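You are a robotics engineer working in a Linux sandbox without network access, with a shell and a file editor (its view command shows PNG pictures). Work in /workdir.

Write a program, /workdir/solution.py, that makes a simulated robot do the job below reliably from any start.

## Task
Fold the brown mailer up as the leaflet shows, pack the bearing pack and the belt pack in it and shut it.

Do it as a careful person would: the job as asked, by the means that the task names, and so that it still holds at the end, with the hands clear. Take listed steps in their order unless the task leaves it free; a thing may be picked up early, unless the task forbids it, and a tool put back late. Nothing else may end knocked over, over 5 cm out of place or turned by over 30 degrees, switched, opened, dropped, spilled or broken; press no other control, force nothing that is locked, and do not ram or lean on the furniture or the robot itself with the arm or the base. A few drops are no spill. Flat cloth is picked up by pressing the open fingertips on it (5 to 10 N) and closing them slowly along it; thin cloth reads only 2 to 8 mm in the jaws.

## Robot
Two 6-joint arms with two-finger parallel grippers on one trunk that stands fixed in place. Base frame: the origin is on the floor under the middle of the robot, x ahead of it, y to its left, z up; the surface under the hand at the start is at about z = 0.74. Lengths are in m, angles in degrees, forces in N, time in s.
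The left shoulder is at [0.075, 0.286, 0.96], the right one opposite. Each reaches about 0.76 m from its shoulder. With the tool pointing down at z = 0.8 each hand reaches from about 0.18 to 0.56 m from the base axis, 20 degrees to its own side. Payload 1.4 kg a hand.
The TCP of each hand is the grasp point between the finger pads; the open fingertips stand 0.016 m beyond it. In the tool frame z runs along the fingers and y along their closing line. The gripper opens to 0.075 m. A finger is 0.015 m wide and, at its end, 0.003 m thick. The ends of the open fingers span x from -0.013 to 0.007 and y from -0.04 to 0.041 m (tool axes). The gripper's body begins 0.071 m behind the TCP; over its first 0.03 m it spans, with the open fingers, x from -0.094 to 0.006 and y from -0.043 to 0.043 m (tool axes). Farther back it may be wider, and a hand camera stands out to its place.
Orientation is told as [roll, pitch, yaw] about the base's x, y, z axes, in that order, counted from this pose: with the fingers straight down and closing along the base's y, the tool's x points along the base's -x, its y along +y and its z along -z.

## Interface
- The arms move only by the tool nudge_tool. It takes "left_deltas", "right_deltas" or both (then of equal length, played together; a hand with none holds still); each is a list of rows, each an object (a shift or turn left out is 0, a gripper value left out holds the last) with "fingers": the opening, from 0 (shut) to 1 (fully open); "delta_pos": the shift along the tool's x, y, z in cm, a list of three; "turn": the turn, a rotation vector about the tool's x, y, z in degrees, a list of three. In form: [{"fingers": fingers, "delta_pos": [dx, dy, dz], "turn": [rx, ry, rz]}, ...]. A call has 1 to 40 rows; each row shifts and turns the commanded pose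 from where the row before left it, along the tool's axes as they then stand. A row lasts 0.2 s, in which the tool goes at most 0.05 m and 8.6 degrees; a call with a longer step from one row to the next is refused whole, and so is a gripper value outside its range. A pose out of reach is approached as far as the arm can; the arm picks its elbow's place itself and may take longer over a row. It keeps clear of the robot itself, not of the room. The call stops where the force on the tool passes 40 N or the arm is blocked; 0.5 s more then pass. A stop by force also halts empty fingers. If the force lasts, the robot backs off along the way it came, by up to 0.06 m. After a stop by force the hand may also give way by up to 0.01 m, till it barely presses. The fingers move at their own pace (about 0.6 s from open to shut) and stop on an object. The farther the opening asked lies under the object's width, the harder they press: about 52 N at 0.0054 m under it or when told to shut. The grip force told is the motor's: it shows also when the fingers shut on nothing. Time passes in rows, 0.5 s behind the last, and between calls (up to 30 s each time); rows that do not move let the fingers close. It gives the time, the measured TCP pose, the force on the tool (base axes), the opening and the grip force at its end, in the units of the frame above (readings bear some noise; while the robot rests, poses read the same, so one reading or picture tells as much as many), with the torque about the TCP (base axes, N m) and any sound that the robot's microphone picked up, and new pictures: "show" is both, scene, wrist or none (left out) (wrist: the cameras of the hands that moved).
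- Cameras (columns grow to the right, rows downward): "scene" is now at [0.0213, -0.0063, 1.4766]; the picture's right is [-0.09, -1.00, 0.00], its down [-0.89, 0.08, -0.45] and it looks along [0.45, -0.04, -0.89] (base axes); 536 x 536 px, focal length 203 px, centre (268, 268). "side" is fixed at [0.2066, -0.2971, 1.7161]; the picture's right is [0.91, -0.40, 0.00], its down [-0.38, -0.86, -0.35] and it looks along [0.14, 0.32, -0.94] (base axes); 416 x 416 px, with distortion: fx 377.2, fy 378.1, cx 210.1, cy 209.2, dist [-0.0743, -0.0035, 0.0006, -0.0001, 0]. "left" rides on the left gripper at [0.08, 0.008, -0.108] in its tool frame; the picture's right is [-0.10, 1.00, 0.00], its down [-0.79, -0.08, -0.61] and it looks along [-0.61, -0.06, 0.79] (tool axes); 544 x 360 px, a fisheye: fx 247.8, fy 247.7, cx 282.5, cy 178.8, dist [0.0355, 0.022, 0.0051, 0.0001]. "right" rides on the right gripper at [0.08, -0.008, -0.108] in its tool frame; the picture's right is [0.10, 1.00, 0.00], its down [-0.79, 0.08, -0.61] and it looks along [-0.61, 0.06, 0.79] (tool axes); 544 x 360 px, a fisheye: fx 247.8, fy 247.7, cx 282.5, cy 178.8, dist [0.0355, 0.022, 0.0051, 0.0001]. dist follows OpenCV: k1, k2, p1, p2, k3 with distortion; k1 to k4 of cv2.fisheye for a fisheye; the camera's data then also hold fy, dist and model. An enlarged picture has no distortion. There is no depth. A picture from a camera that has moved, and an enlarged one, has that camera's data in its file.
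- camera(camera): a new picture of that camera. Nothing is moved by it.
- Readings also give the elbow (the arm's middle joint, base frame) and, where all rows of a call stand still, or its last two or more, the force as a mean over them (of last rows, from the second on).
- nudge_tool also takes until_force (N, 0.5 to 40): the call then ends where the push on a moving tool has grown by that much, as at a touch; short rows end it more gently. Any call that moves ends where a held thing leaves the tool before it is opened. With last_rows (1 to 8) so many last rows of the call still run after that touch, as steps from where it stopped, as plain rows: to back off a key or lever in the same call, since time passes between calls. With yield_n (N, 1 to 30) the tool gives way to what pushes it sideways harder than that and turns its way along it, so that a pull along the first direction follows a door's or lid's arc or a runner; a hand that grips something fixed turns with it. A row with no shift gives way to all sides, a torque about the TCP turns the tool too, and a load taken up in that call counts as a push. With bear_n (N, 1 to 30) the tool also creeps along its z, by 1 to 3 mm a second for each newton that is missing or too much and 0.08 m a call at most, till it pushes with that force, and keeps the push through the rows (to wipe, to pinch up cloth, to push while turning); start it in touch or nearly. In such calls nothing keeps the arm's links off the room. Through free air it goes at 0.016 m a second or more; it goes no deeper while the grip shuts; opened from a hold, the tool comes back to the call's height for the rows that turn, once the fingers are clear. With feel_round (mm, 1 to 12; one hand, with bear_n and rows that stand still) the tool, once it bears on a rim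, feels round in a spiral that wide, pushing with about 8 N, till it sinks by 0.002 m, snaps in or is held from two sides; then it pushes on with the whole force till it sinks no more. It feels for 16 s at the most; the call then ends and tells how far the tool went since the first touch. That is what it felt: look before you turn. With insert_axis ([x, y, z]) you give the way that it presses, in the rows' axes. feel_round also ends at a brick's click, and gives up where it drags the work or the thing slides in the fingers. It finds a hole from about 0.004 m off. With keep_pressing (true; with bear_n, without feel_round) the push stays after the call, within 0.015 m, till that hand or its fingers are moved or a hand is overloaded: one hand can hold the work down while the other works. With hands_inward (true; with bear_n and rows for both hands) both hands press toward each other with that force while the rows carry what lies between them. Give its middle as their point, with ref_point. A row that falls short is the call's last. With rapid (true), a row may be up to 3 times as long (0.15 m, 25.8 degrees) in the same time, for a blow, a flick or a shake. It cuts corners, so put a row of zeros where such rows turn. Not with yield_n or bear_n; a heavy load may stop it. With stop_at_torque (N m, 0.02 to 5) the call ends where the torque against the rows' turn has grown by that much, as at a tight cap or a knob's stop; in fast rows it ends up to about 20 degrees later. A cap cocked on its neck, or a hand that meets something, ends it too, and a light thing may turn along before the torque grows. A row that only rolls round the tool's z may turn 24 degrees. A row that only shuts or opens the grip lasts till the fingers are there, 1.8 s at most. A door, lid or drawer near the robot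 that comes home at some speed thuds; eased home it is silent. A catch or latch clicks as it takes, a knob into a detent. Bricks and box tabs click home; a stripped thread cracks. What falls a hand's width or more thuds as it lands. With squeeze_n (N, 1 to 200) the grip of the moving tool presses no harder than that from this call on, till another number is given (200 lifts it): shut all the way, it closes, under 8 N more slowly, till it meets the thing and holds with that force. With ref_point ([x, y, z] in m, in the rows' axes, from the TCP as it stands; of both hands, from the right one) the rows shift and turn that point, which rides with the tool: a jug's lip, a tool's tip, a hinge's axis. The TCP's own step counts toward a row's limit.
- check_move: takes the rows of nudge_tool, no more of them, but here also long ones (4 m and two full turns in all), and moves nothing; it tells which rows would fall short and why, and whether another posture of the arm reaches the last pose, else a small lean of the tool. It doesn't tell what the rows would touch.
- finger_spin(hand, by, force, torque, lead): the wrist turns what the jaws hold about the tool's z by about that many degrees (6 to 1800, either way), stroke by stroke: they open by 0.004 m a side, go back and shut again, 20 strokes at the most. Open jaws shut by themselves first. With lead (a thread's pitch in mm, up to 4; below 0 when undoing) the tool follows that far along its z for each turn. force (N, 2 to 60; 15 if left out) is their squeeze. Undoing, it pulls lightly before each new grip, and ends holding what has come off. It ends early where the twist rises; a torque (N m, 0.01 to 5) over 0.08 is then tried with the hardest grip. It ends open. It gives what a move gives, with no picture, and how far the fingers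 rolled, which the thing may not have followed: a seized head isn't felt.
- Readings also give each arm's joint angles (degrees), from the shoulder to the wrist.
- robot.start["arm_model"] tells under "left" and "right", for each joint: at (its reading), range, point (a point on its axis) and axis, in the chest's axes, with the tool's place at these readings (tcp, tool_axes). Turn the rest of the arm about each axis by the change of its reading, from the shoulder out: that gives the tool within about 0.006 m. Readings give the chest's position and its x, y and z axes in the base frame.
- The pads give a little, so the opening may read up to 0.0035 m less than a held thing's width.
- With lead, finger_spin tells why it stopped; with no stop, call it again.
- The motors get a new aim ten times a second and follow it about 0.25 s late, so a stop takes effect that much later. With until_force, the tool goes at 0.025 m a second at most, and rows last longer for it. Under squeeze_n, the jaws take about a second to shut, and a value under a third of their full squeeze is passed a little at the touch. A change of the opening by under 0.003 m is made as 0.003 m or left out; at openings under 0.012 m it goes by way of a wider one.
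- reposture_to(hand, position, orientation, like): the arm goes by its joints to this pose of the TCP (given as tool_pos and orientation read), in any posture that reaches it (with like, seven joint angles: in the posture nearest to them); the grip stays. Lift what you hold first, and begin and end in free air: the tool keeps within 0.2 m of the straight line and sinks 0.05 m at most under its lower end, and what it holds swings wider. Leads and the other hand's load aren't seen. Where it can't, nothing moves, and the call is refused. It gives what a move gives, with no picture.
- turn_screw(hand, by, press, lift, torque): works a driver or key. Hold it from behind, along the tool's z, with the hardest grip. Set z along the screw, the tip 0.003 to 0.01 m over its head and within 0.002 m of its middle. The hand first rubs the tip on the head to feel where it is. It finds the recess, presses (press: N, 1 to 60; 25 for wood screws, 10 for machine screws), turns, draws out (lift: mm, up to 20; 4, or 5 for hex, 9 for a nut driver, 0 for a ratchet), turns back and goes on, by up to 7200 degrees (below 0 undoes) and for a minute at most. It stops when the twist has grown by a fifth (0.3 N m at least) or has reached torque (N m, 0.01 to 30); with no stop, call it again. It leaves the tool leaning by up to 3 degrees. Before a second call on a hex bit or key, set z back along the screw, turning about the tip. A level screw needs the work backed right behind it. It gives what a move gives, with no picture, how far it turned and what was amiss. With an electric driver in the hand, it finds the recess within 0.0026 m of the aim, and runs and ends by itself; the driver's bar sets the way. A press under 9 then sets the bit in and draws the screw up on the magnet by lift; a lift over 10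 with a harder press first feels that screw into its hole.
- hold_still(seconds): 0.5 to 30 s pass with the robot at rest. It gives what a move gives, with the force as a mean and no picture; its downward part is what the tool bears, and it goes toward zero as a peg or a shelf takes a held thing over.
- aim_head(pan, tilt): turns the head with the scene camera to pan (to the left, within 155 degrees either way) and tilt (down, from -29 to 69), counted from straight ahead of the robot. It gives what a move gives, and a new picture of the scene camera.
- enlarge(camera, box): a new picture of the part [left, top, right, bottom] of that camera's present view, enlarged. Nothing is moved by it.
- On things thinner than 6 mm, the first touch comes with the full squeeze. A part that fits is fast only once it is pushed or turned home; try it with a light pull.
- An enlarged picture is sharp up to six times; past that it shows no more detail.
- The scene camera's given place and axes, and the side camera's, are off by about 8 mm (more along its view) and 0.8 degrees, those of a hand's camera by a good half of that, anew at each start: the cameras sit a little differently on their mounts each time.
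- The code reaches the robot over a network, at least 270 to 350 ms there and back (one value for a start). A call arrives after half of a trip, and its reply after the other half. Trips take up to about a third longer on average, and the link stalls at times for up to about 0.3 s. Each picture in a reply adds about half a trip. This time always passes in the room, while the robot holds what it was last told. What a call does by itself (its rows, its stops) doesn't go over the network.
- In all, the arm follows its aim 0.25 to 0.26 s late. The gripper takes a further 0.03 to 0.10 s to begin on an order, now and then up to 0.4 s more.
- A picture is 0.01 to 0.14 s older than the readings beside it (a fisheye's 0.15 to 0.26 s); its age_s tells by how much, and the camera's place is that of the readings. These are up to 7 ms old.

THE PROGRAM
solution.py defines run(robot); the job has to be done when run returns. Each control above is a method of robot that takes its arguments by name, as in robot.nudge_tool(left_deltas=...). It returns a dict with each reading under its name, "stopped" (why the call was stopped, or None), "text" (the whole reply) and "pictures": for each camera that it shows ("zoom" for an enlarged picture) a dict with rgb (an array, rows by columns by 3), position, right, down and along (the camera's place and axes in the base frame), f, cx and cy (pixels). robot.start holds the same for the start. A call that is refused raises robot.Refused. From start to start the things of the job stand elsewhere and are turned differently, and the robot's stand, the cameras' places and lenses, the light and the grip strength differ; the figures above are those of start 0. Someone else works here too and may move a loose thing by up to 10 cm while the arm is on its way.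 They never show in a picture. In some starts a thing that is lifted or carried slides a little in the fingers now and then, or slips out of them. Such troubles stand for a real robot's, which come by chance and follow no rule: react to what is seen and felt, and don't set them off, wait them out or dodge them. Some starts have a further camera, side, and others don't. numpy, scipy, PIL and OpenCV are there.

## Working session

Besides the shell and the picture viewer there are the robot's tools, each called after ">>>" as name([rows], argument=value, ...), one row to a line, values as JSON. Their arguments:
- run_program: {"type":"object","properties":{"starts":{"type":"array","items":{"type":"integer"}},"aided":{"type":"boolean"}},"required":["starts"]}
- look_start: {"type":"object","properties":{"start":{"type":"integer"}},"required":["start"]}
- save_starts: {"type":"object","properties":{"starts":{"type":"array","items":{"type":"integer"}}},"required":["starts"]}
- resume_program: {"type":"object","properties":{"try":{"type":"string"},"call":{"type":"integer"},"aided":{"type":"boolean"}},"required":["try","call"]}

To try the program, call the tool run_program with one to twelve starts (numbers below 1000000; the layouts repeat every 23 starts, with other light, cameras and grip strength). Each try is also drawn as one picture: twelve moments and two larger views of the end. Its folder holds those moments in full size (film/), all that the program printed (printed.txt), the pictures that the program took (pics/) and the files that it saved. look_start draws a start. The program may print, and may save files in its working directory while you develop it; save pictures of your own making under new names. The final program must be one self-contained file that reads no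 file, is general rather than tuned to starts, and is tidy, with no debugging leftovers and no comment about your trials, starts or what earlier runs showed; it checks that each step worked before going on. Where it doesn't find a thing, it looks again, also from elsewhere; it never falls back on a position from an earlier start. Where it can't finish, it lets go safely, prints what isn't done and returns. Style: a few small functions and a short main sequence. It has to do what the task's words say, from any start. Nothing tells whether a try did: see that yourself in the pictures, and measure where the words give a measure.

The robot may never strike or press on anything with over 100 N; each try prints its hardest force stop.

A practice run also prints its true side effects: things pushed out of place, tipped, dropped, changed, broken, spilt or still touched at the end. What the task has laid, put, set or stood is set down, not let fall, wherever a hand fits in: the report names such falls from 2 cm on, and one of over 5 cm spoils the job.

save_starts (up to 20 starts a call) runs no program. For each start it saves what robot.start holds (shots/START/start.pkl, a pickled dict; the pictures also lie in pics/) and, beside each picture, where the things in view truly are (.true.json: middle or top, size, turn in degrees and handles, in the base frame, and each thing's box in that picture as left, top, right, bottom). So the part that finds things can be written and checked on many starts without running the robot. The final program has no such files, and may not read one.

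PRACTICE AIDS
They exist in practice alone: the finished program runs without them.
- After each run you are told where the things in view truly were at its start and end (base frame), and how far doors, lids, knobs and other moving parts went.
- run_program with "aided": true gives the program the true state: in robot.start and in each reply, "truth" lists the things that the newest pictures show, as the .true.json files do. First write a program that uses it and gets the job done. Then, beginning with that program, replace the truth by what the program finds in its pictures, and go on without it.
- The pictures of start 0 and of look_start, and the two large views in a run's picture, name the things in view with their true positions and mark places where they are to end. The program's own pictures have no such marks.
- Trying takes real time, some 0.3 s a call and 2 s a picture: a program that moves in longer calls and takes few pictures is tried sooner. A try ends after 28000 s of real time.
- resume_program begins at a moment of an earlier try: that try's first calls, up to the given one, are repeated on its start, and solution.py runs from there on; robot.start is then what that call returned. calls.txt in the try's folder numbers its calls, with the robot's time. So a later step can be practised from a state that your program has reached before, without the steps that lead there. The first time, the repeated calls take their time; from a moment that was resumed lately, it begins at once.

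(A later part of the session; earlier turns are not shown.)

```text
truly, parts that move: brown mailer right back ear turns from 90 (shut) to 0 (open) degrees: 0 at the start, -62.2 to 172 on the way, 89.5 at the end; brown mailer right lid wing turns from 90 (shut) to 0 (open) degrees: 0 at the start, 0 to 172 on the way, 103.2 at the end; brown mailer right wall top turns from 90 (shut) to 0 (open) degrees: 0 at the start, -0.1 to 99.2 on the way, 81.8 at the end; brown mailer right inner wall turns from 90 (shut) to 0 (open) degrees: 0 at the start, 0 to 108.3 on the way, 97.4 at the end; brown mailer right outer wall turns from 90 (shut) to 0 (open) degrees: -0 at the start, -0 to 90.4 on the way, 89.6 at the end; brown mailer back wall turns from 90 (shut) to 0 (open) degrees: -0 at the start, -0 to 159.3 on the way, 91.3 at the end; brown mailer lid turns from 90 (shut) to 0 (open) degrees: -0 at the start, -9.4 to 91.3 on the way, 91.3 at the end; brown mailer right front ear turns from 90 (shut) to 0 (open) degrees: -0 at the start, -28.2 to 165.3 on the way, 89.5 at the end

start 65: the program ran to its end; ended at 1152 s after 440 calls; force stops 0; side effects: none; picture: runs/093_start65/film.png
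truly, at the start (base frame, m): brown mailer middle [0.439, -0.164, 0.741], turned 132.0 degrees; bearing pack middle [0.487, 0.047, 0.748], turned -10.0 degrees; brown mailer inside top [0.436, -0.166, 0.743], turned 132.0 degrees; belt pack middle [0.515, -0.404, 0.748], turned 40.0 degrees; brown mailer left lid wing middle [0.386, -0.345, 0.741], turned to 0.0 degrees (shut 90.0, open 0.0); silicone sock middle [0.373, 0.448, 0.75], turned -90.0 degrees; brown mailer lid middle [0.32, -0.272, 0.741], turned to -0.0 degrees (shut 90.0, open 0.0); brown mailer tuck flap middle [0.263, -0.323, 0.741], turned to -0.0 degrees (shut 90.0, open 0.0); brown mailer left back ear middle [0.453, -0.297, 0.741], turned to 0.0 degrees (shut 90.0, open 0.0); brown mailer back wall middle [0.379, -0.218, 0.741], turned to -0.0 degrees (shut 90.0, open 0.0); brown mailer right lid wing middle [0.253, -0.2, 0.741], turned to 0.0 degrees (shut 90.0, open 0.0); brown mailer left outer wall middle [0.518, -0.25, 0.741], turned to -0.0 degrees (shut 90.0, open 0.0); brown mailer left wall top middle [0.54, -0.274, 0.741], turned to 0.0 degrees (shut 90.0, open 0.0); brown mailer left inner wall middle [0.561, -0.298, 0.741], turned to 0.0 degrees (shut 90.0, open 0.0); brown mailer right back ear middle [0.307, -0.138, 0.741], turned to 0.0 degrees (shut 90.0, open 0.0); brown mailer left front ear middle [0.571, -0.189, 0.741], turned to -0.0 degrees (shut 90.0, open 0.0)
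truly, at the end (base frame, m): brown mailer middle [0.375, 0.006, 0.741], turned -90.0 degrees; bearing pack middle [0.38, 0.036, 0.751], turned 1.0 degrees; brown mailer inside top [0.379, 0.006, 0.743], turned -90.0 degrees; belt pack middle [0.368, -0.026, 0.751], turned -1.0 degrees; silicone sock middle [0.373, 0.448, 0.75], turned -90.0 degrees; brown mailer left wall top middle [0.374, 0.091, 0.8], turned to 80.9 degrees (shut 90.0, open 0.0); brown mailer left front ear middle [0.344, 0.091, 0.769], turned to 89.5 degrees (shut 90.0, open 0.0); brown mailer left outer wall middle [0.374, 0.094, 0.771], turned to 89.6 degrees (shut 90.0, open 0.0); brown mailer left inner wall middle [0.374, 0.087, 0.772], turned to 98.3 degrees (shut 90.0, open 0.0); brown mailer left lid wing middle [0.375, 0.078, 0.777], turned to 103.3 degrees (shut 90.0, open 0.0); brown mailer right wall top middle [0.375, -0.079, 0.8], turned to 81.0 degrees (shut 90.0, open 0.0); brown mailer right front ear middle [0.345, -0.079, 0.769], turned to 89.5 degrees (shut 90.0, open 0.0); brown mailer left back ear middle [0.403, 0.091, 0.769], turned to 89.5 degrees (shut 90.0, open 0.0); brown mailer right outer wall middle [0.375, -0.083, 0.771], turned to 89.6 degrees (shut 90.0, open 0.0); brown mailer right inner wall middle [0.375, -0.076, 0.772], turned to 98.2 degrees (shut 90.0, open 0.0); brown mailer right lid wing middle [0.376, -0.066, 0.777], turned to 103.3 degrees (shut 90.0, open 0.0)
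truly, parts that move: brown mailer left lid wing turns from 90 (shut) to 0 (open) degrees: 0 at the start, -0.1 to 172 on the way, 103.3 at the end; brown mailer lid turns from 90 (shut) to 0 (open) degrees: -0 at the start, -11.5 to 91.4 on the way, 91.4 at the end; brown mailer tuck flap turns from 90 (shut) to 0 (open) degrees: -0 at the start, -2.3 to 119.3 on the way, 88.1 at the end; brown mailer left back ear turns from 90 (shut) to 0 (open) degrees: 0 at the start, -68.3 to 156.8 on the way, 89.5 at the end; brown mailer back wall turns from 90 (shut) to 0 (open) degrees: -0 at the start, -0 to 161.2 on the way, 91.2 at the end; brown mailer right lid wing turns from 90 (shut) to 0 (open) degrees: 0 at the start, 0 to 172 on the way, 103.3 at the end; brown mailer left outer wall turns from 90 (shut) to 0 (open) degrees: -0 at the start, -0.6 to 89.9 on the way, 89.6 at the end; brown mailer left wall top turns from 90 (shut) to 0 (open) degrees: 0 at the start, -0.8 to 98.3 on the way, 80.9 at the end
```

```bash
cd /workdir; ls runs | tail -15; wc -l src/*.py
```

```text
092_start64
092_start66
092_start67
093_start46
093_start47
093_start48
093_start50
093_start54
093_start56
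093_start57
093_start59
093_start64
093_start65
093_start67
093_start68
  182 src/10_base.py
  164 src/20_arm.py
  268 src/30_vision.py
  238 src/40_cell.py
  134 src/45_table.py
  108 src/47_plan.py
   70 src/50_setup.py
  112 src/60_fold.py
  154 src/62_sides.py
  131 src/65_lid.py
  204 src/70_packs.py
   73 src/80_jobs.py
 1838 total
```

```bash
cd /workdir; cat src/10_base.py src/20_arm.py src/40_cell.py
```

```text
"""Folds the brown mailer as its leaflet shows, packs the two packs and shuts the lid.

Lengths are in mm, angles in degrees, forces in N.  The box frame has its origin on the table under the
middle of the box's floor, X to the box's right, Y toward its lid and Z up.  A side is +1 (right) or -1 (left).
"""
import copy
import re
from collections import namedtuple
from contextlib import suppress

import cv2
import numpy as np
from scipy.ndimage import map_coordinates
from scipy.optimize import least_squares
from scipy.spatial.transform import Rotation

X, Y, Z = np.eye(3)
RIGHT, LEFT = 1, -1
SIDES = (RIGHT, LEFT)


class Failed(Exception):
    """A step that could not be done."""


def vec(*values):
    return np.array(values, float)


def unit(v):
    return v / np.maximum(np.linalg.norm(v, axis=-1, keepdims=True), 1e-9)


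def dot(a, b):
    return (a * b).sum(-1)


def spin(rotation_vector):
    return cv2.Rodrigues(np.radians(np.asarray(rotation_vector, float)))[0]


def spin_of(matrix):
    return Rotation.from_matrix(matrix).as_rotvec(degrees=True)


def sin(angle):
    return np.sin(np.radians(angle))


def cos(angle):
    return np.cos(np.radians(angle))


def bearing(x, y):
    return np.degrees(np.arctan2(y, x))


def wrap(angle):
    return (angle + 180) % 360 - 180


# ---------------------------------------------------------------- the mailer

CARD = 3.0
Panel = namedtuple('Panel', 'parent hinge axis outline')


def blank_panels():
    """The die line.  A panel is named by its kind, and by its side too if it comes in a pair."""
    def whole(half):
        return np.array(half + [(-x, y) for x, y in half[::-1]], float)

    def strip(x0, y0, x1, y1):
        return [(x0, -y0), (x1, -y1), (x1, y1), (x0, y0)]

    ear = [(85, 54.5), (129.5, 55), (133.4, 58.5), (133, 90.6), (110, 106.5), (85, 107.5)]
    wing = [(77, 113), (82, 113), (89, 116), (103, 126), (115.5, 140), (125.8, 156), (125.7, 188.5), (77, 205.7)]
    inner = [(153.1, 49.5), (208, 46.5), (208, 37), (210.6, 35.5), (210.6, 18.5), (208, 17)]
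    panels = {
        'floor': Panel(None, 0 * X, X, whole([(88.2, -52.5), (88.2, 52.5)])),
        'front': Panel('floor', -52.5 * Y, -X, whole([(85, -52.5), (85, -110), (10.5, -110), (7.5, -102.5), (1, -99.5)])),
        'back': Panel('floor', 52.5 * Y, X, whole([(85, 52.5), (85, 110.5)])),
        'lid': Panel('back', 110.5 * Y, X, whole([(77, 110.5), (77, 212.2)])),
        'tuck': Panel('lid', 212.2 * Y, X, whole([(72.5, 212.2), (72.5, 243), (70, 253), (62, 262), (52, 264.5)]))}
    for side in SIDES:
        for kind, parent, hinge, outline in (
                ('front ear', 'front', 85, [(x, -y) for x, y in ear]),
                ('back ear', 'back', 85, ear),
                ('wing', 'lid', 77, wing),
                ('outer', 'floor', 88.2, strip(88.2, 53.5, 146.3, 53.5)),
                ('rim', ('outer', side), 146.3, strip(146.3, 49.5, 153.1, 49.5)),
                ('inner', ('rim', side), 153.1, inner + [(x, -y) for x, y in inner[::-1]])):
            panels[kind, side] = Panel(parent, side * hinge * X, -side * Y, np.array(outline) * (side, 1.0))
    return panels


def border(outline, spacing=4):
    """Points along an outline and the outward normal at each."""
    turning = np.sign(cv2.contourArea(outline.astype('float32'), True))
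    points, normals = [], []
    for a, b in zip(outline, np.roll(outline, -1, 0)):
        count = int(np.linalg.norm(b - a) / spacing)
        points += [[*(a + (b - a) * (i + 0.5) / count), 0] for i in range(count)]
        normals += [turning * unit(vec(b[1] - a[1], a[0] - b[0], 0))] * count
    return np.array(points), np.array(normals)


def stencil(outline):
    mask = np.zeros((1200, 1200), 'uint8')
    return cv2.fillPoly(mask, [np.round(outline * 2 + 600).astype('int32')], 1).astype(bool)


def within(name, points):
    """Which points of the die line's plane lie on a panel."""
    u, v = np.clip(points[:, :2] * 2 + 600.5, 0, 1199).astype(int).T
    return STENCILS[name][v, u]


PANELS = blank_panels()
BORDERS = {name: border(panel.outline) for name, panel in PANELS.items()}
STENCILS = {name: stencil(panel.outline) for name, panel in PANELS.items()}
IS_CUT = np.concatenate([~np.any([within(other, points + 0.9 * normals) for other in PANELS if other != name], 0)
                         for name, (points, normals) in BORDERS.items()])
LATCHED = {'front': 90, 'back': 90, 'front ear': 90, 'back ear': 90, 'outer': 90, 'rim': 81, 'inner': 99}
RESTING = {'wing': 103, 'tuck': 55}     # where the lid's flaps stay once they are folded
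MIDDLE = vec(0, 45, 0)                  # the flat blank's centre of mass


class Box:
    """Where the mailer lies, the direction of its Y, and how far each crease is folded."""

    def __init__(self, origin, heading, folds=None):
        self.origin, self.heading, self.folds = np.array(origin, float), heading, dict(folds or {})
        self.axes = spin((heading - 90) * Z)

    def point(self, local):
        return self.origin + np.asarray(local) @ self.axes.T

    def local(self, point):
        return (np.asarray(point) - self.origin) @ self.axes

    def changed(self, shift=(0, 0, 0), folds=None):
        """A copy, shifted by x, y and a turn, with some folds replaced."""
        return Box(self.origin + (*shift[:2], 0), self.heading + shift[2], {**self.folds, **(folds or {})})

    def is_settled(self, name):
        """Whether a crease's angle is known for good: it is held by a side wall's tabs, or is that of a folded flap of the lid."""
        kind, sides = (name, SIDES) if isinstance(name, str) else (name[0], name[1:])
        if kind in RESTING:
            return self.folds.get(name) == RESTING[kind]
        return kind in LATCHED and any(self.folds.get(('inner', side)) == LATCHED['inner'] for side in sides)

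    def frames(self):
        """For each panel, the map from the die line to its mid-plane in the base frame."""
        frames = {None: (self.axes, self.origin + CARD / 2 * Z)}
        for name, panel in PANELS.items():
            axes, origin = frames[panel.parent]
            fold = spin(panel.axis * self.folds.get(name, 0))
            frames[name] = axes @ fold, origin + axes @ (panel.hinge - fold @ panel.hinge)
        del frames[None]
        return frames

    def edges(self):
        """Points on all panels' borders, their outward normals and their panels' normals."""
        parts = [(BORDERS[name][0] @ axes.T + origin, BORDERS[name][1] @ axes.T, np.tile(axes[:, 2], (len(BORDERS[name][0]), 1)))
                 for name, (axes, origin) in self.frames().items()]
        return [np.vstack(part) for part in zip(*parts)]

    def middle(self):
        """About where the centre of mass lies, in the box frame."""
        return MIDDLE * (1 + 2 * cos(self.folds.get('back', 0))) / 3

    def first_hit(self, eye, points):
        """At what share of the way from the eye to each point the card is met (inf for never)."""
        nearest = np.full(len(points), np.inf)
        for name, (axes, origin) in self.frames().items():
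            start, rays = (eye - origin) @ axes, (points - eye) @ axes
            share = -start[2] / (rays[:, 2] + 1e-9)
            nearest = np.where(within(name, start + rays * share[:, None]) & (share > 0), np.minimum(nearest, share), nearest)
        return nearest


# ---------------------------------------------------------------- the arms

LIMITS = vec([-148, 173], [-88, 118], [2, 175], [-88, 88], [2, 178], [-118, 118])
UPPER_ARM, FOREARM, FOREARM_BEND, WRIST, HAND, HAND_OFFSET, TIP = 264, 252.3, 13.76, 74, 182.3, 44, 16
MOTOR_GIVE = np.degrees(0.001 / vec(60, 60, 50, 10, 10, 10))    # degrees per N mm; this shows in the readings
WRIST_GIVE = vec(0, 0, 0, 0.0012, 0.0012, 0.0012)               # degrees per N mm; this does not
FRICTION_LAG = vec(0.28, 0.3, 0.28, 0.7, 0.75, 0.75)            # by which an unloaded joint trails its command
LOAD_FRICTION = 0.12
WEIGHTS = vec(0, 26, 20, 9.8, 9.8, 9.8)                         # what each joint carries, reckoned at the hand
BACKLASH = 0.1
TRUNK_CORNER = vec(140, 440, 855)
POINTING_DOWN = np.diag([-1.0, 1.0, -1.0])
NO_FORCE = np.zeros(3)
Way = namedtuple('Way', 'tip tool force grip', defaults=(NO_FORCE, None))


def tool(sail=0, back=0, out=0):
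    """The right hand's axes in the box frame.  The fingers' slanted edge (the sail) first points along Y;
    the hand then leans back toward -Y and out toward X, and the whole is turned about Z by `sail`."""
    return spin(sail * Z) @ spin(out * Y) @ spin(back * X) @ spin(90 * Z) @ POINTING_DOWN


class Arm:
    """Kinematics of one arm, with its errors of build, and the pose that it was last told."""

    def __init__(self, side):
        self.side, self.name = side, 'right' if side == RIGHT else 'left'
        self.shoulder = vec(60, -300 * side, 960)
        self.errors = np.zeros((6, 3))      # six joint zeros, base shift and turn, camera shift and turn
        self.friction, self.going, self.turning_point = FRICTION_LAG.copy(), np.zeros(6), np.zeros(6)
        self.as_read = self.joints = self.opening = self.command = self.aim = None

    def forward(self, q):
        """The fingertips' nominal place, the tool's axes, and the joints' torques for a force at a point.  Takes arrays too."""
        swing, lift, elbow, bend, yaw, roll = np.moveaxis(q, -1, 0)[..., None]
        out, across = cos(swing) * X + self.side * sin(swing) * Y, cos(swing) * Y - self.side * sin(swing) * X
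        upper_arm, forearm, along, ahead = (sin(angle) * out + cos(angle) * Z for angle in (
            lift, lift + elbow - FOREARM_BEND, lift + elbow + bend, lift + elbow + bend + 90))
        joints = np.cumsum([self.shoulder + 0 * out, 20 * out, UPPER_ARM * upper_arm, FOREARM * forearm, WRIST * along, 0 * out], 0)
        yaw, roll = self.side * (yaw - 90), self.side * roll
        unrolled, tool_z = cos(yaw) * across + sin(yaw) * along, cos(yaw) * along - sin(yaw) * across
        tool_x, tool_y = cos(roll) * ahead + sin(roll) * unrolled, cos(roll) * unrolled - sin(roll) * ahead
        joint_axes = np.array([self.side * Z + 0 * out, across, across, across, self.side * ahead, self.side * tool_z])
        return (joints[-1] + HAND * tool_z + HAND_OFFSET * tool_x, np.stack([tool_x, tool_y, tool_z], -1),
                lambda force, point: np.moveaxis(dot(np.cross(joint_axes, point - joints), force), 0, -1))

    def inverse(self, tip, axes):
        """The joint angles for a pose, or for an array of poses."""
        tool_x, tool_y, tool_z = np.moveaxis(axes, -1, 0)
        wrist = tip - HAND * tool_z - HAND_OFFSET * tool_x - self.shoulder
        out = unit(wrist * (1, 1, 0))
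        pitch = bearing(tool_z[..., 2], dot(tool_z, out)) % 360
        yaw = np.degrees(np.arcsin(np.clip(dot(tool_z, np.cross(Z, out)), -1, 1)))
        unrolled = cos(pitch)[..., None] * out - sin(pitch)[..., None] * Z
        roll = bearing(dot(unrolled, tool_x), -dot(unrolled, tool_y))
        r, z = dot(wrist, out) - 20 - WRIST * sin(pitch), wrist[..., 2] - WRIST * cos(pitch)
        elbow = np.degrees(np.arccos(np.clip((r * r + z * z - UPPER_ARM ** 2 - FOREARM ** 2) / (2 * UPPER_ARM * FOREARM), -1, 1)))
        lift = bearing(z, r) - bearing(UPPER_ARM + FOREARM * cos(elbow), FOREARM * sin(elbow))
        elbow += FOREARM_BEND
        return np.stack([self.side * bearing(out[..., 0], out[..., 1]), lift, elbow, pitch - lift - elbow,
                         90 - self.side * yaw, self.side * roll], -1)

    def torques(self, q, force=NO_FORCE):
        """The joints' torques from the arm's weight, and for a push of the fingertips."""
        tip, axes, torques = self.forward(q)
        return WEIGHTS * torques(-Z, tip - axes @ vec(35, 0, 140)), torques(force, tip)

    def give(self, q, force):
        """By how much the soft joints give under a push of the fingertips."""
        return (MOTOR_GIVE + WRIST_GIVE) * self.torques(q, force)[1]

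    def sag(self, q):
        return WRIST_GIVE * self.torques(q)[0]

    def lag(self, q, force=NO_FORCE):
        weight, push = self.torques(q, force)
        return self.friction + LOAD_FRICTION * MOTOR_GIVE * abs(weight - push)

    def pose(self, q=None, errors=None):
        """Where the fingertips and the tool truly are at these joint readings."""
        q, errors = self.joints if q is None else q, self.errors if errors is None else errors
        tip, axes, _ = self.forward(q + errors[:2].ravel() + self.sag(q))
        tilt = spin(errors[3])
        return self.shoulder + errors[2] + tilt @ (tip - self.shoulder), tilt @ axes

    def solve(self, way):
        tilt = spin(-self.errors[3])
        q = self.inverse(self.shoulder + tilt @ (way.tip - self.shoulder - self.errors[2]), tilt @ way.tool)
        return q - self.errors[:2].ravel() - self.sag(q)

    def outline(self, way, q):
        """Outermost points of the hand, its camera and the wrist."""
        width = 37 + (self.opening if way.grip is None else way.grip) / 2
        points = [way.tip + way.tool @ vec(*point) for point in (
            (0, 0, 0), (-81, width, -86), (-81, -width, -86), (6, width, -86), (6, -width, -86), (100, 0, -128), (-HAND_OFFSET, 0, -HAND))]
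        pitch = q[..., 1:4].sum(-1, keepdims=True)
        return np.array(points + [points[-1] - WRIST * (sin(pitch) * unit((points[-1] - self.shoulder) * (1, 1, 0)) + cos(pitch) * Z)])

    def from_trunk(self, tip, axes, grip):
        """How far the hand keeps from the trunk, as the robot reckons it."""
        width = 12 + (self.opening if grip is None else grip) / 2
        balls = vec([101, 0, -146, 24], [-86, width, -79, 41], [-86, -width, -79, 41], [-20, 17, -69, 73], [-20, -17, -69, 73],
                    [-47, 0, -137, 58], [-HAND_OFFSET, 0, -HAND, 52])
        beyond = abs(tip[..., None] + axes @ balls[:, :3].T) - TRUNK_CORNER[:, None]
        return np.min(np.linalg.norm(np.maximum(beyond, 0), axis=-2) - balls[:, 3], -1)

    def margin(self, way):
        """What the arm has to spare at a pose: degrees to a joint's limit, or steps of 3 mm to its full stretch or the trunk."""
        q = self.inverse(way.tip, way.tool)
        told = self.forward(q + self.give(q, way.force)) if np.any(way.force) else way
        stretch = (UPPER_ARM + FOREARM) * (cos(6) - cos((q[..., 2] - FOREARM_BEND) / 2))
        return np.min([np.minimum(q - LIMITS[:, 0], LIMITS[:, 1] - q).min(-1), stretch / 3, self.from_trunk(*told[:2], way.grip) / 3], 0)

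    def read(self, reading):
        axes = Rotation.from_euler('xyz', reading[self.name + '_orientation'], degrees=True).as_matrix() @ POINTING_DOWN
        self.as_read = 1000 * vec(*reading[self.name + '_tool_pos']) + TIP * axes[:, 2], axes
        self.joints = self.inverse(*self.as_read) - BACKLASH * self.going
        self.opening = 1000 * reading[self.name + '_opening']

    def steps(self, ways, pace):
        """The poses, one for each row, on straight lines through the ways."""
        steps, last = [], self.aim
        for way in ways:
            turn, swing = spin_of(last.tool.T @ way.tool), abs(self.inverse(*way[:2]) - self.inverse(*last[:2]))[:5].max()
            count = int(np.ceil(max(max(np.linalg.norm(way.tip - last.tip), 4.5 * swing) / pace, np.linalg.norm(turn) / 7,
                                    np.linalg.norm(way.force - last.force) / 4, 1)))
            steps += [Way(last.tip + (way.tip - last.tip) * share, last.tool @ spin(turn * share),
                          last.force + (way.force - last.force) * share, way.grip)
                      for share in np.arange(1, count + 1) / count]
            last = way
        return steps

    def glide(self, way):
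        """The poses, one for each row, on a straight line in joint space."""
        start, end = self.solve(self.aim), self.solve(way)
        poses = [self.pose(start + (end - start) * share) for share in np.linspace(0, 1, 9)]
        count = 1 + int(8 * max(max(np.linalg.norm(b[0] - a[0]) / 44, np.linalg.norm(spin_of(a[1].T @ b[1])) / 7.8)
                                for a, b in zip(poses, poses[1:])))
        return [Way(*self.pose(start + (end - start) * i / count), grip=way.grip) for i in range(1, count)] + [way]

    def rows(self, steps):
        """Rows for the steps, each with the state after it.  The command leads each joint by its friction
        and by what the soft joint gives under the step's force."""
        rows, (point, axes), going, turning_point = [], self.command, self.going, self.turning_point
        for step in steps:
            q = self.solve(step)
            moving = (abs(q - turning_point) > 0.3) | ((q - turning_point) * going > 0)
            going, turning_point = np.where(moving, np.sign(q - turning_point), going), np.where(moving, q, turning_point)
            told = q + going * self.lag(q, step.force) + self.give(q, step.force)
            tip, new_axes, _ = self.forward(np.clip(told, LIMITS[:, 0] + 1, LIMITS[:, 1] - 1))
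            shift, turn = (tip - TIP * new_axes[:, 2] - point) @ axes, spin_of(axes.T @ new_axes)
            share = 1 / max(1, np.linalg.norm(shift) / 49, np.linalg.norm(turn) / 8.5)
            point, axes = point + axes @ shift * share, axes @ spin(turn * share)
            row = {'delta_pos': list(shift * share / 10), 'turn': list(turn * share)}
            rows.append((row if step.grip is None else {**row, 'fingers': step.grip / 75}, ((point, axes), step, going, turning_point)))
        return rows

    def learn_lag(self, travel):
        """After a move through free air, notes how far the joints that moved have stayed behind."""
        point, axes = self.command
        behind = self.inverse(point + TIP * axes[:, 2], axes) - self.joints
        self.friction += 0.3 * np.clip(behind * self.going - self.lag(self.joints), -0.5, 0.5) * (travel * self.going > 1.5)


# ---------------------------------------------------------------- the robot

OPEN, SHUT = 75, 0


class Cell:
    """The robot, and what is known of the table and the mailer."""

    def __init__(self, robot):
        self.robot, self.reading = robot, robot.start
        self.arms = {side: Arm(side) for side in SIDES}
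        self.head, self.head_errors = View(robot.start['pictures']['scene']), np.zeros((2, 3))
        self.box = self.table = None
        self.sightings, self.sounds, self.packs = [], [], {}
        self.note(robot.start)
        self.take_as_told()
        self.parked_swing = {RIGHT: min(0, self.arms[RIGHT].joints[0]), LEFT: 0}

    def note(self, reading):
        self.reading = reading
        self.sounds += re.findall('heard: (.*)', reading['text'])
        for arm in self.arms.values():
            arm.read(reading)

    def take_as_told(self):
        """Takes the measured poses for the commanded ones, as the robot does after a stop."""
        for arm in self.arms.values():
            tip, axes = arm.as_read
            arm.command = tip - TIP * axes[:, 2], axes

    def play(self, steps, settle=1, **options):
        """Runs the steps of one or both arms.  Card that gives way in the fingers stops a call; the rest then follows."""
        done, count = 0, max(map(len, steps.values())) + settle
        while done < count:
            plans = {self.arms[side]: self.arms[side].rows((part + part[-1:] * count)[done:min(count, done + 40)]) for side, part in steps.items()}
            self.note(self.robot.nudge_tool(**{arm.name + '_deltas': [row for row, _ in plan] for arm, plan in plans.items()}, **options))
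            stopped = self.reading['stopped'] or ''
            gave_way = re.search(r'row (\d+).*left the tool', stopped)
            if not gave_way and (stopped or 'short' in self.reading['text']):
                self.take_as_told()
                for arm in plans:
                    arm.aim = Way(*arm.pose())
                raise Failed(f'a move was cut short: {stopped or "out of reach"}')
            ran = int(gave_way[1]) if gave_way else min(40, count - done)
            for arm, plan in plans.items():
                arm.command, arm.aim, arm.going, arm.turning_point = plan[ran - 1][1]
            if gave_way:
                self.take_as_told()
                steps = {side: steps.get(side, [arm.aim]) for side, arm in self.arms.items()}
            done += ran

    def check_reach(self, side, ways):
        if min(self.arms[side].margin(way) for way in ways) < 0:
            raise Failed(f'the {self.arms[side].name} hand cannot reach its work')

    def move(self, side, *ways, pace=25, braced=False, **options):
        """Moves a hand along straight lines.  If braced, the other hand pushes back as hard as this one pushes."""
        self.check_reach(side, ways)
        steps = {side: self.arms[side].steps(ways, pace)}
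        if braced:
            steps[-side] = [self.arms[-side].aim._replace(force=step.force * (-1, -1, 0)) for step in steps[side]]
        self.play(steps, **options)

    def fly(self, goals):
        """Moves hands through free air, each by its ways in turn."""
        steps, starts = {}, {}
        for side, ways in goals.items():
            self.check_reach(side, ways)
            arm, steps[side] = copy.copy(self.arms[side]), []
            for way in ways:
                steps[side] += arm.glide(way)
                arm.aim = way
            starts[side] = arm.solve(steps[side][-3:][0]) if len(steps[side]) > 2 else arm.joints
        self.play(steps, settle=2)
        for side, start in starts.items():
            self.arms[side].learn_lag(self.arms[side].joints - start)

    def parking(self, side):
        """Ahead of the shoulder, or as far to the right as the arm stood at first, where the table reaches round to that side."""
        swing = spin(self.parked_swing[side] * Z)
        return Way(self.arms[side].shoulder + swing @ vec(165, 0, -30), swing @ POINTING_DOWN)

    def park(self, *sides):
        self.fly({side: [self.parking(side)._replace(grip=SHUT)] for side in sides})

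    def repose(self, side):
        """Sends a hand to its parking pose by its joints, which also makes its command known."""
        arm, way = self.arms[side], self.parking(side)
        like = list(arm.solve(way))
        self.note(self.robot.reposture_to(hand=arm.name, position=list((way.tip + TIP * Z) / 1000),
                                          orientation=[0, 0, float(self.parked_swing[side])], like=like[:2] + [0] + like[2:]))
        arm.command, arm.aim = (way.tip + TIP * Z, way.tool), Way(*arm.pose())
        arm.going, arm.turning_point = np.zeros(6), arm.joints

    def withdraw(self):
        """Sets down a pack that is held, lets go, draws both hands back along their fingers and parks them, wherever they were stopped."""
        def as_far_as_it_goes(side, *ways, **options):
            self.arms[side].aim = Way(*self.arms[side].pose())
            with suppress(Failed):
                self.play({side: self.arms[side].steps(ways, 25)}, **options)

        for side, arm in self.arms.items():
            tip, axes = arm.pose()
            if self.box and arm.opening > 30 and self.reading[arm.name + '_grasp_force'] > 8:
                as_far_as_it_goes(side, Way(vec(*tip[:2], self.box.origin[2]), axes), until_force=15)
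                tip, axes = arm.pose()
            if np.linalg.norm(tip - self.parking(side).tip) > 60:
                as_far_as_it_goes(side, *[Way(tip, axes, grip=min(arm.opening + 40, OPEN) if arm.opening > 1 else SHUT)] * 4, Way(tip - 140 * axes[:, 2], axes))
        for side in SIDES:
            self.repose(side)

    def look(self, point, radius):
        """An enlarged picture from the head, of a ball round the point."""
        self.head.correct(self.head_errors)
        centre, half = self.head.project(point), radius * self.head.lens['f'] / ((point - self.head.eye) @ self.head.axes[:, 2])
        corners = np.clip(np.r_[centre - half, centre + half], 0, 2 * self.head.lens['cx'])
        return View(self.robot.enlarge(camera='scene', box=[int(c) for c in corners])['pictures']['zoom']).correct(self.head_errors)

    def overview(self):
        return View(self.robot.camera(camera='scene')['pictures']['scene']).correct(self.head_errors)

    def track(self, *creases, alone=False):
        """Looks where the mailer is now and how far the named creases are folded; searches for it if it was moved."""
        for attempt in range(3):
            guess = search_mailer(self.overview(), self.box, 60)[1] if attempt else self.box
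            found = fit_mailer(self.look(guess.point((0, 30, 20)), 260), guess, creases, alone and not attempt)
            if found:
                self.box = found
                return
        raise Failed('the mailer is not where, or not folded as, it should be')

    def look_from_hand(self, side):
        arm = self.arms[side]
        return View(self.robot.camera(camera=arm.name)['pictures'][arm.name], arm).correct(arm.errors)


def placed(frame, side, way):
    """A way given in a box's frame for the right hand, in the base frame; mirrored if it is for the left."""
    mirror = frame.axes * (side, 1, 1)
    return Way(frame.origin + mirror @ way.tip, mirror @ way.tool * (1, side, 1), mirror @ way.force, way.grip)


class Rehearsal:
    """Stands in for a hand and only notes the ways that it is sent."""

    def __init__(self, side, frame):
        self.side, self.frame, self.ways = side, frame, []

    def note(self, ways):
        for way in ways:
            self.ways.append(way._replace(grip=self.ways[-1].grip) if way.grip is None and self.ways else way)

    def fly(self, *ways):
        self.note(ways)

    def move(self, *ways, **manner):
        self.note(ways)

    def park(self):
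        pass

    def look(self, *kinds):
        pass

    def check_grip(self, layers):
        pass

    def heard(self, sound):
        return False

    def crease(self, kind):
        return kind if kind in PANELS else (kind, self.side)

    def fold(self, kind):
        return self.frame.folds.get(self.crease(kind), 0)

    def assume(self, folds):
        """Notes how some creases on this hand's side must stand now."""
        self.frame.folds.update({self.crease(kind): angle for kind, angle in folds.items()})

    def press(self, point, axes, force, grip):
        """Comes down on a point and presses on it."""
        self.fly(Way(point + 40 * Z, axes, grip=grip))
        self.move(Way(point + 10 * Z, axes), Way(point, axes), Way(point, axes), Way(point, axes, -force * Z), pace=12)

    def pinch(self, *ways):
        self.move(*ways, ways[-1]._replace(grip=SHUT))
        self.check_grip(1)

    def back_off(self, distance=70):
        tip, axes, *_ = self.ways[-1]
        self.move(Way(tip, axes), Way(tip - distance * axes[:, 2], axes))

    def leave(self, distance=70):
        self.back_off(distance)
        self.park()


class Hand(Rehearsal):
    """A hand at work.  Its ways are written as for the right hand, in the mailer's frame or another."""

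    def __init__(self, cell, side, frame=None):
        super().__init__(side, frame or cell.box)
        self.cell, self.arm, self.sounds_before = cell, cell.arms[side], len(cell.sounds)

    def placed(self, ways):
        self.note(ways)
        return [placed(self.frame, self.side, way) for way in ways]

    def fly(self, *ways):
        self.cell.fly({self.side: self.placed(ways)})

    def move(self, *ways, **manner):
        self.cell.move(self.side, *self.placed(ways), **manner)

    def check_grip(self, layers):
        if not 2.1 * layers - 1.3 < self.arm.opening < layers * CARD + 1.5 * layers ** 2:
            raise Failed(f'the {self.arm.name} hand does not hold the card as it should')

    def park(self):
        self.cell.park(self.side)

    def look(self, *kinds):
        """Sets the frame anew where the mailer is seen now.  The named creases on this hand's side may have changed."""
        self.cell.track(*map(self.crease, kinds), alone=True)
        self.frame = self.cell.box

    def assume(self, folds):
        super().assume(folds)
        self.cell.box.folds.update({self.crease(kind): angle for kind, angle in folds.items()})

    def heard(self, sound):
        """Whether a sound was heard since this hand began its work."""
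        return any(sound in text for text in self.cell.sounds[self.sounds_before:])

    def miss(self):
        """How far the fingertips are from where they were sent."""
        return (self.arm.pose()[0] - self.arm.aim.tip) @ self.frame.axes * (self.side, 1, 1)
```

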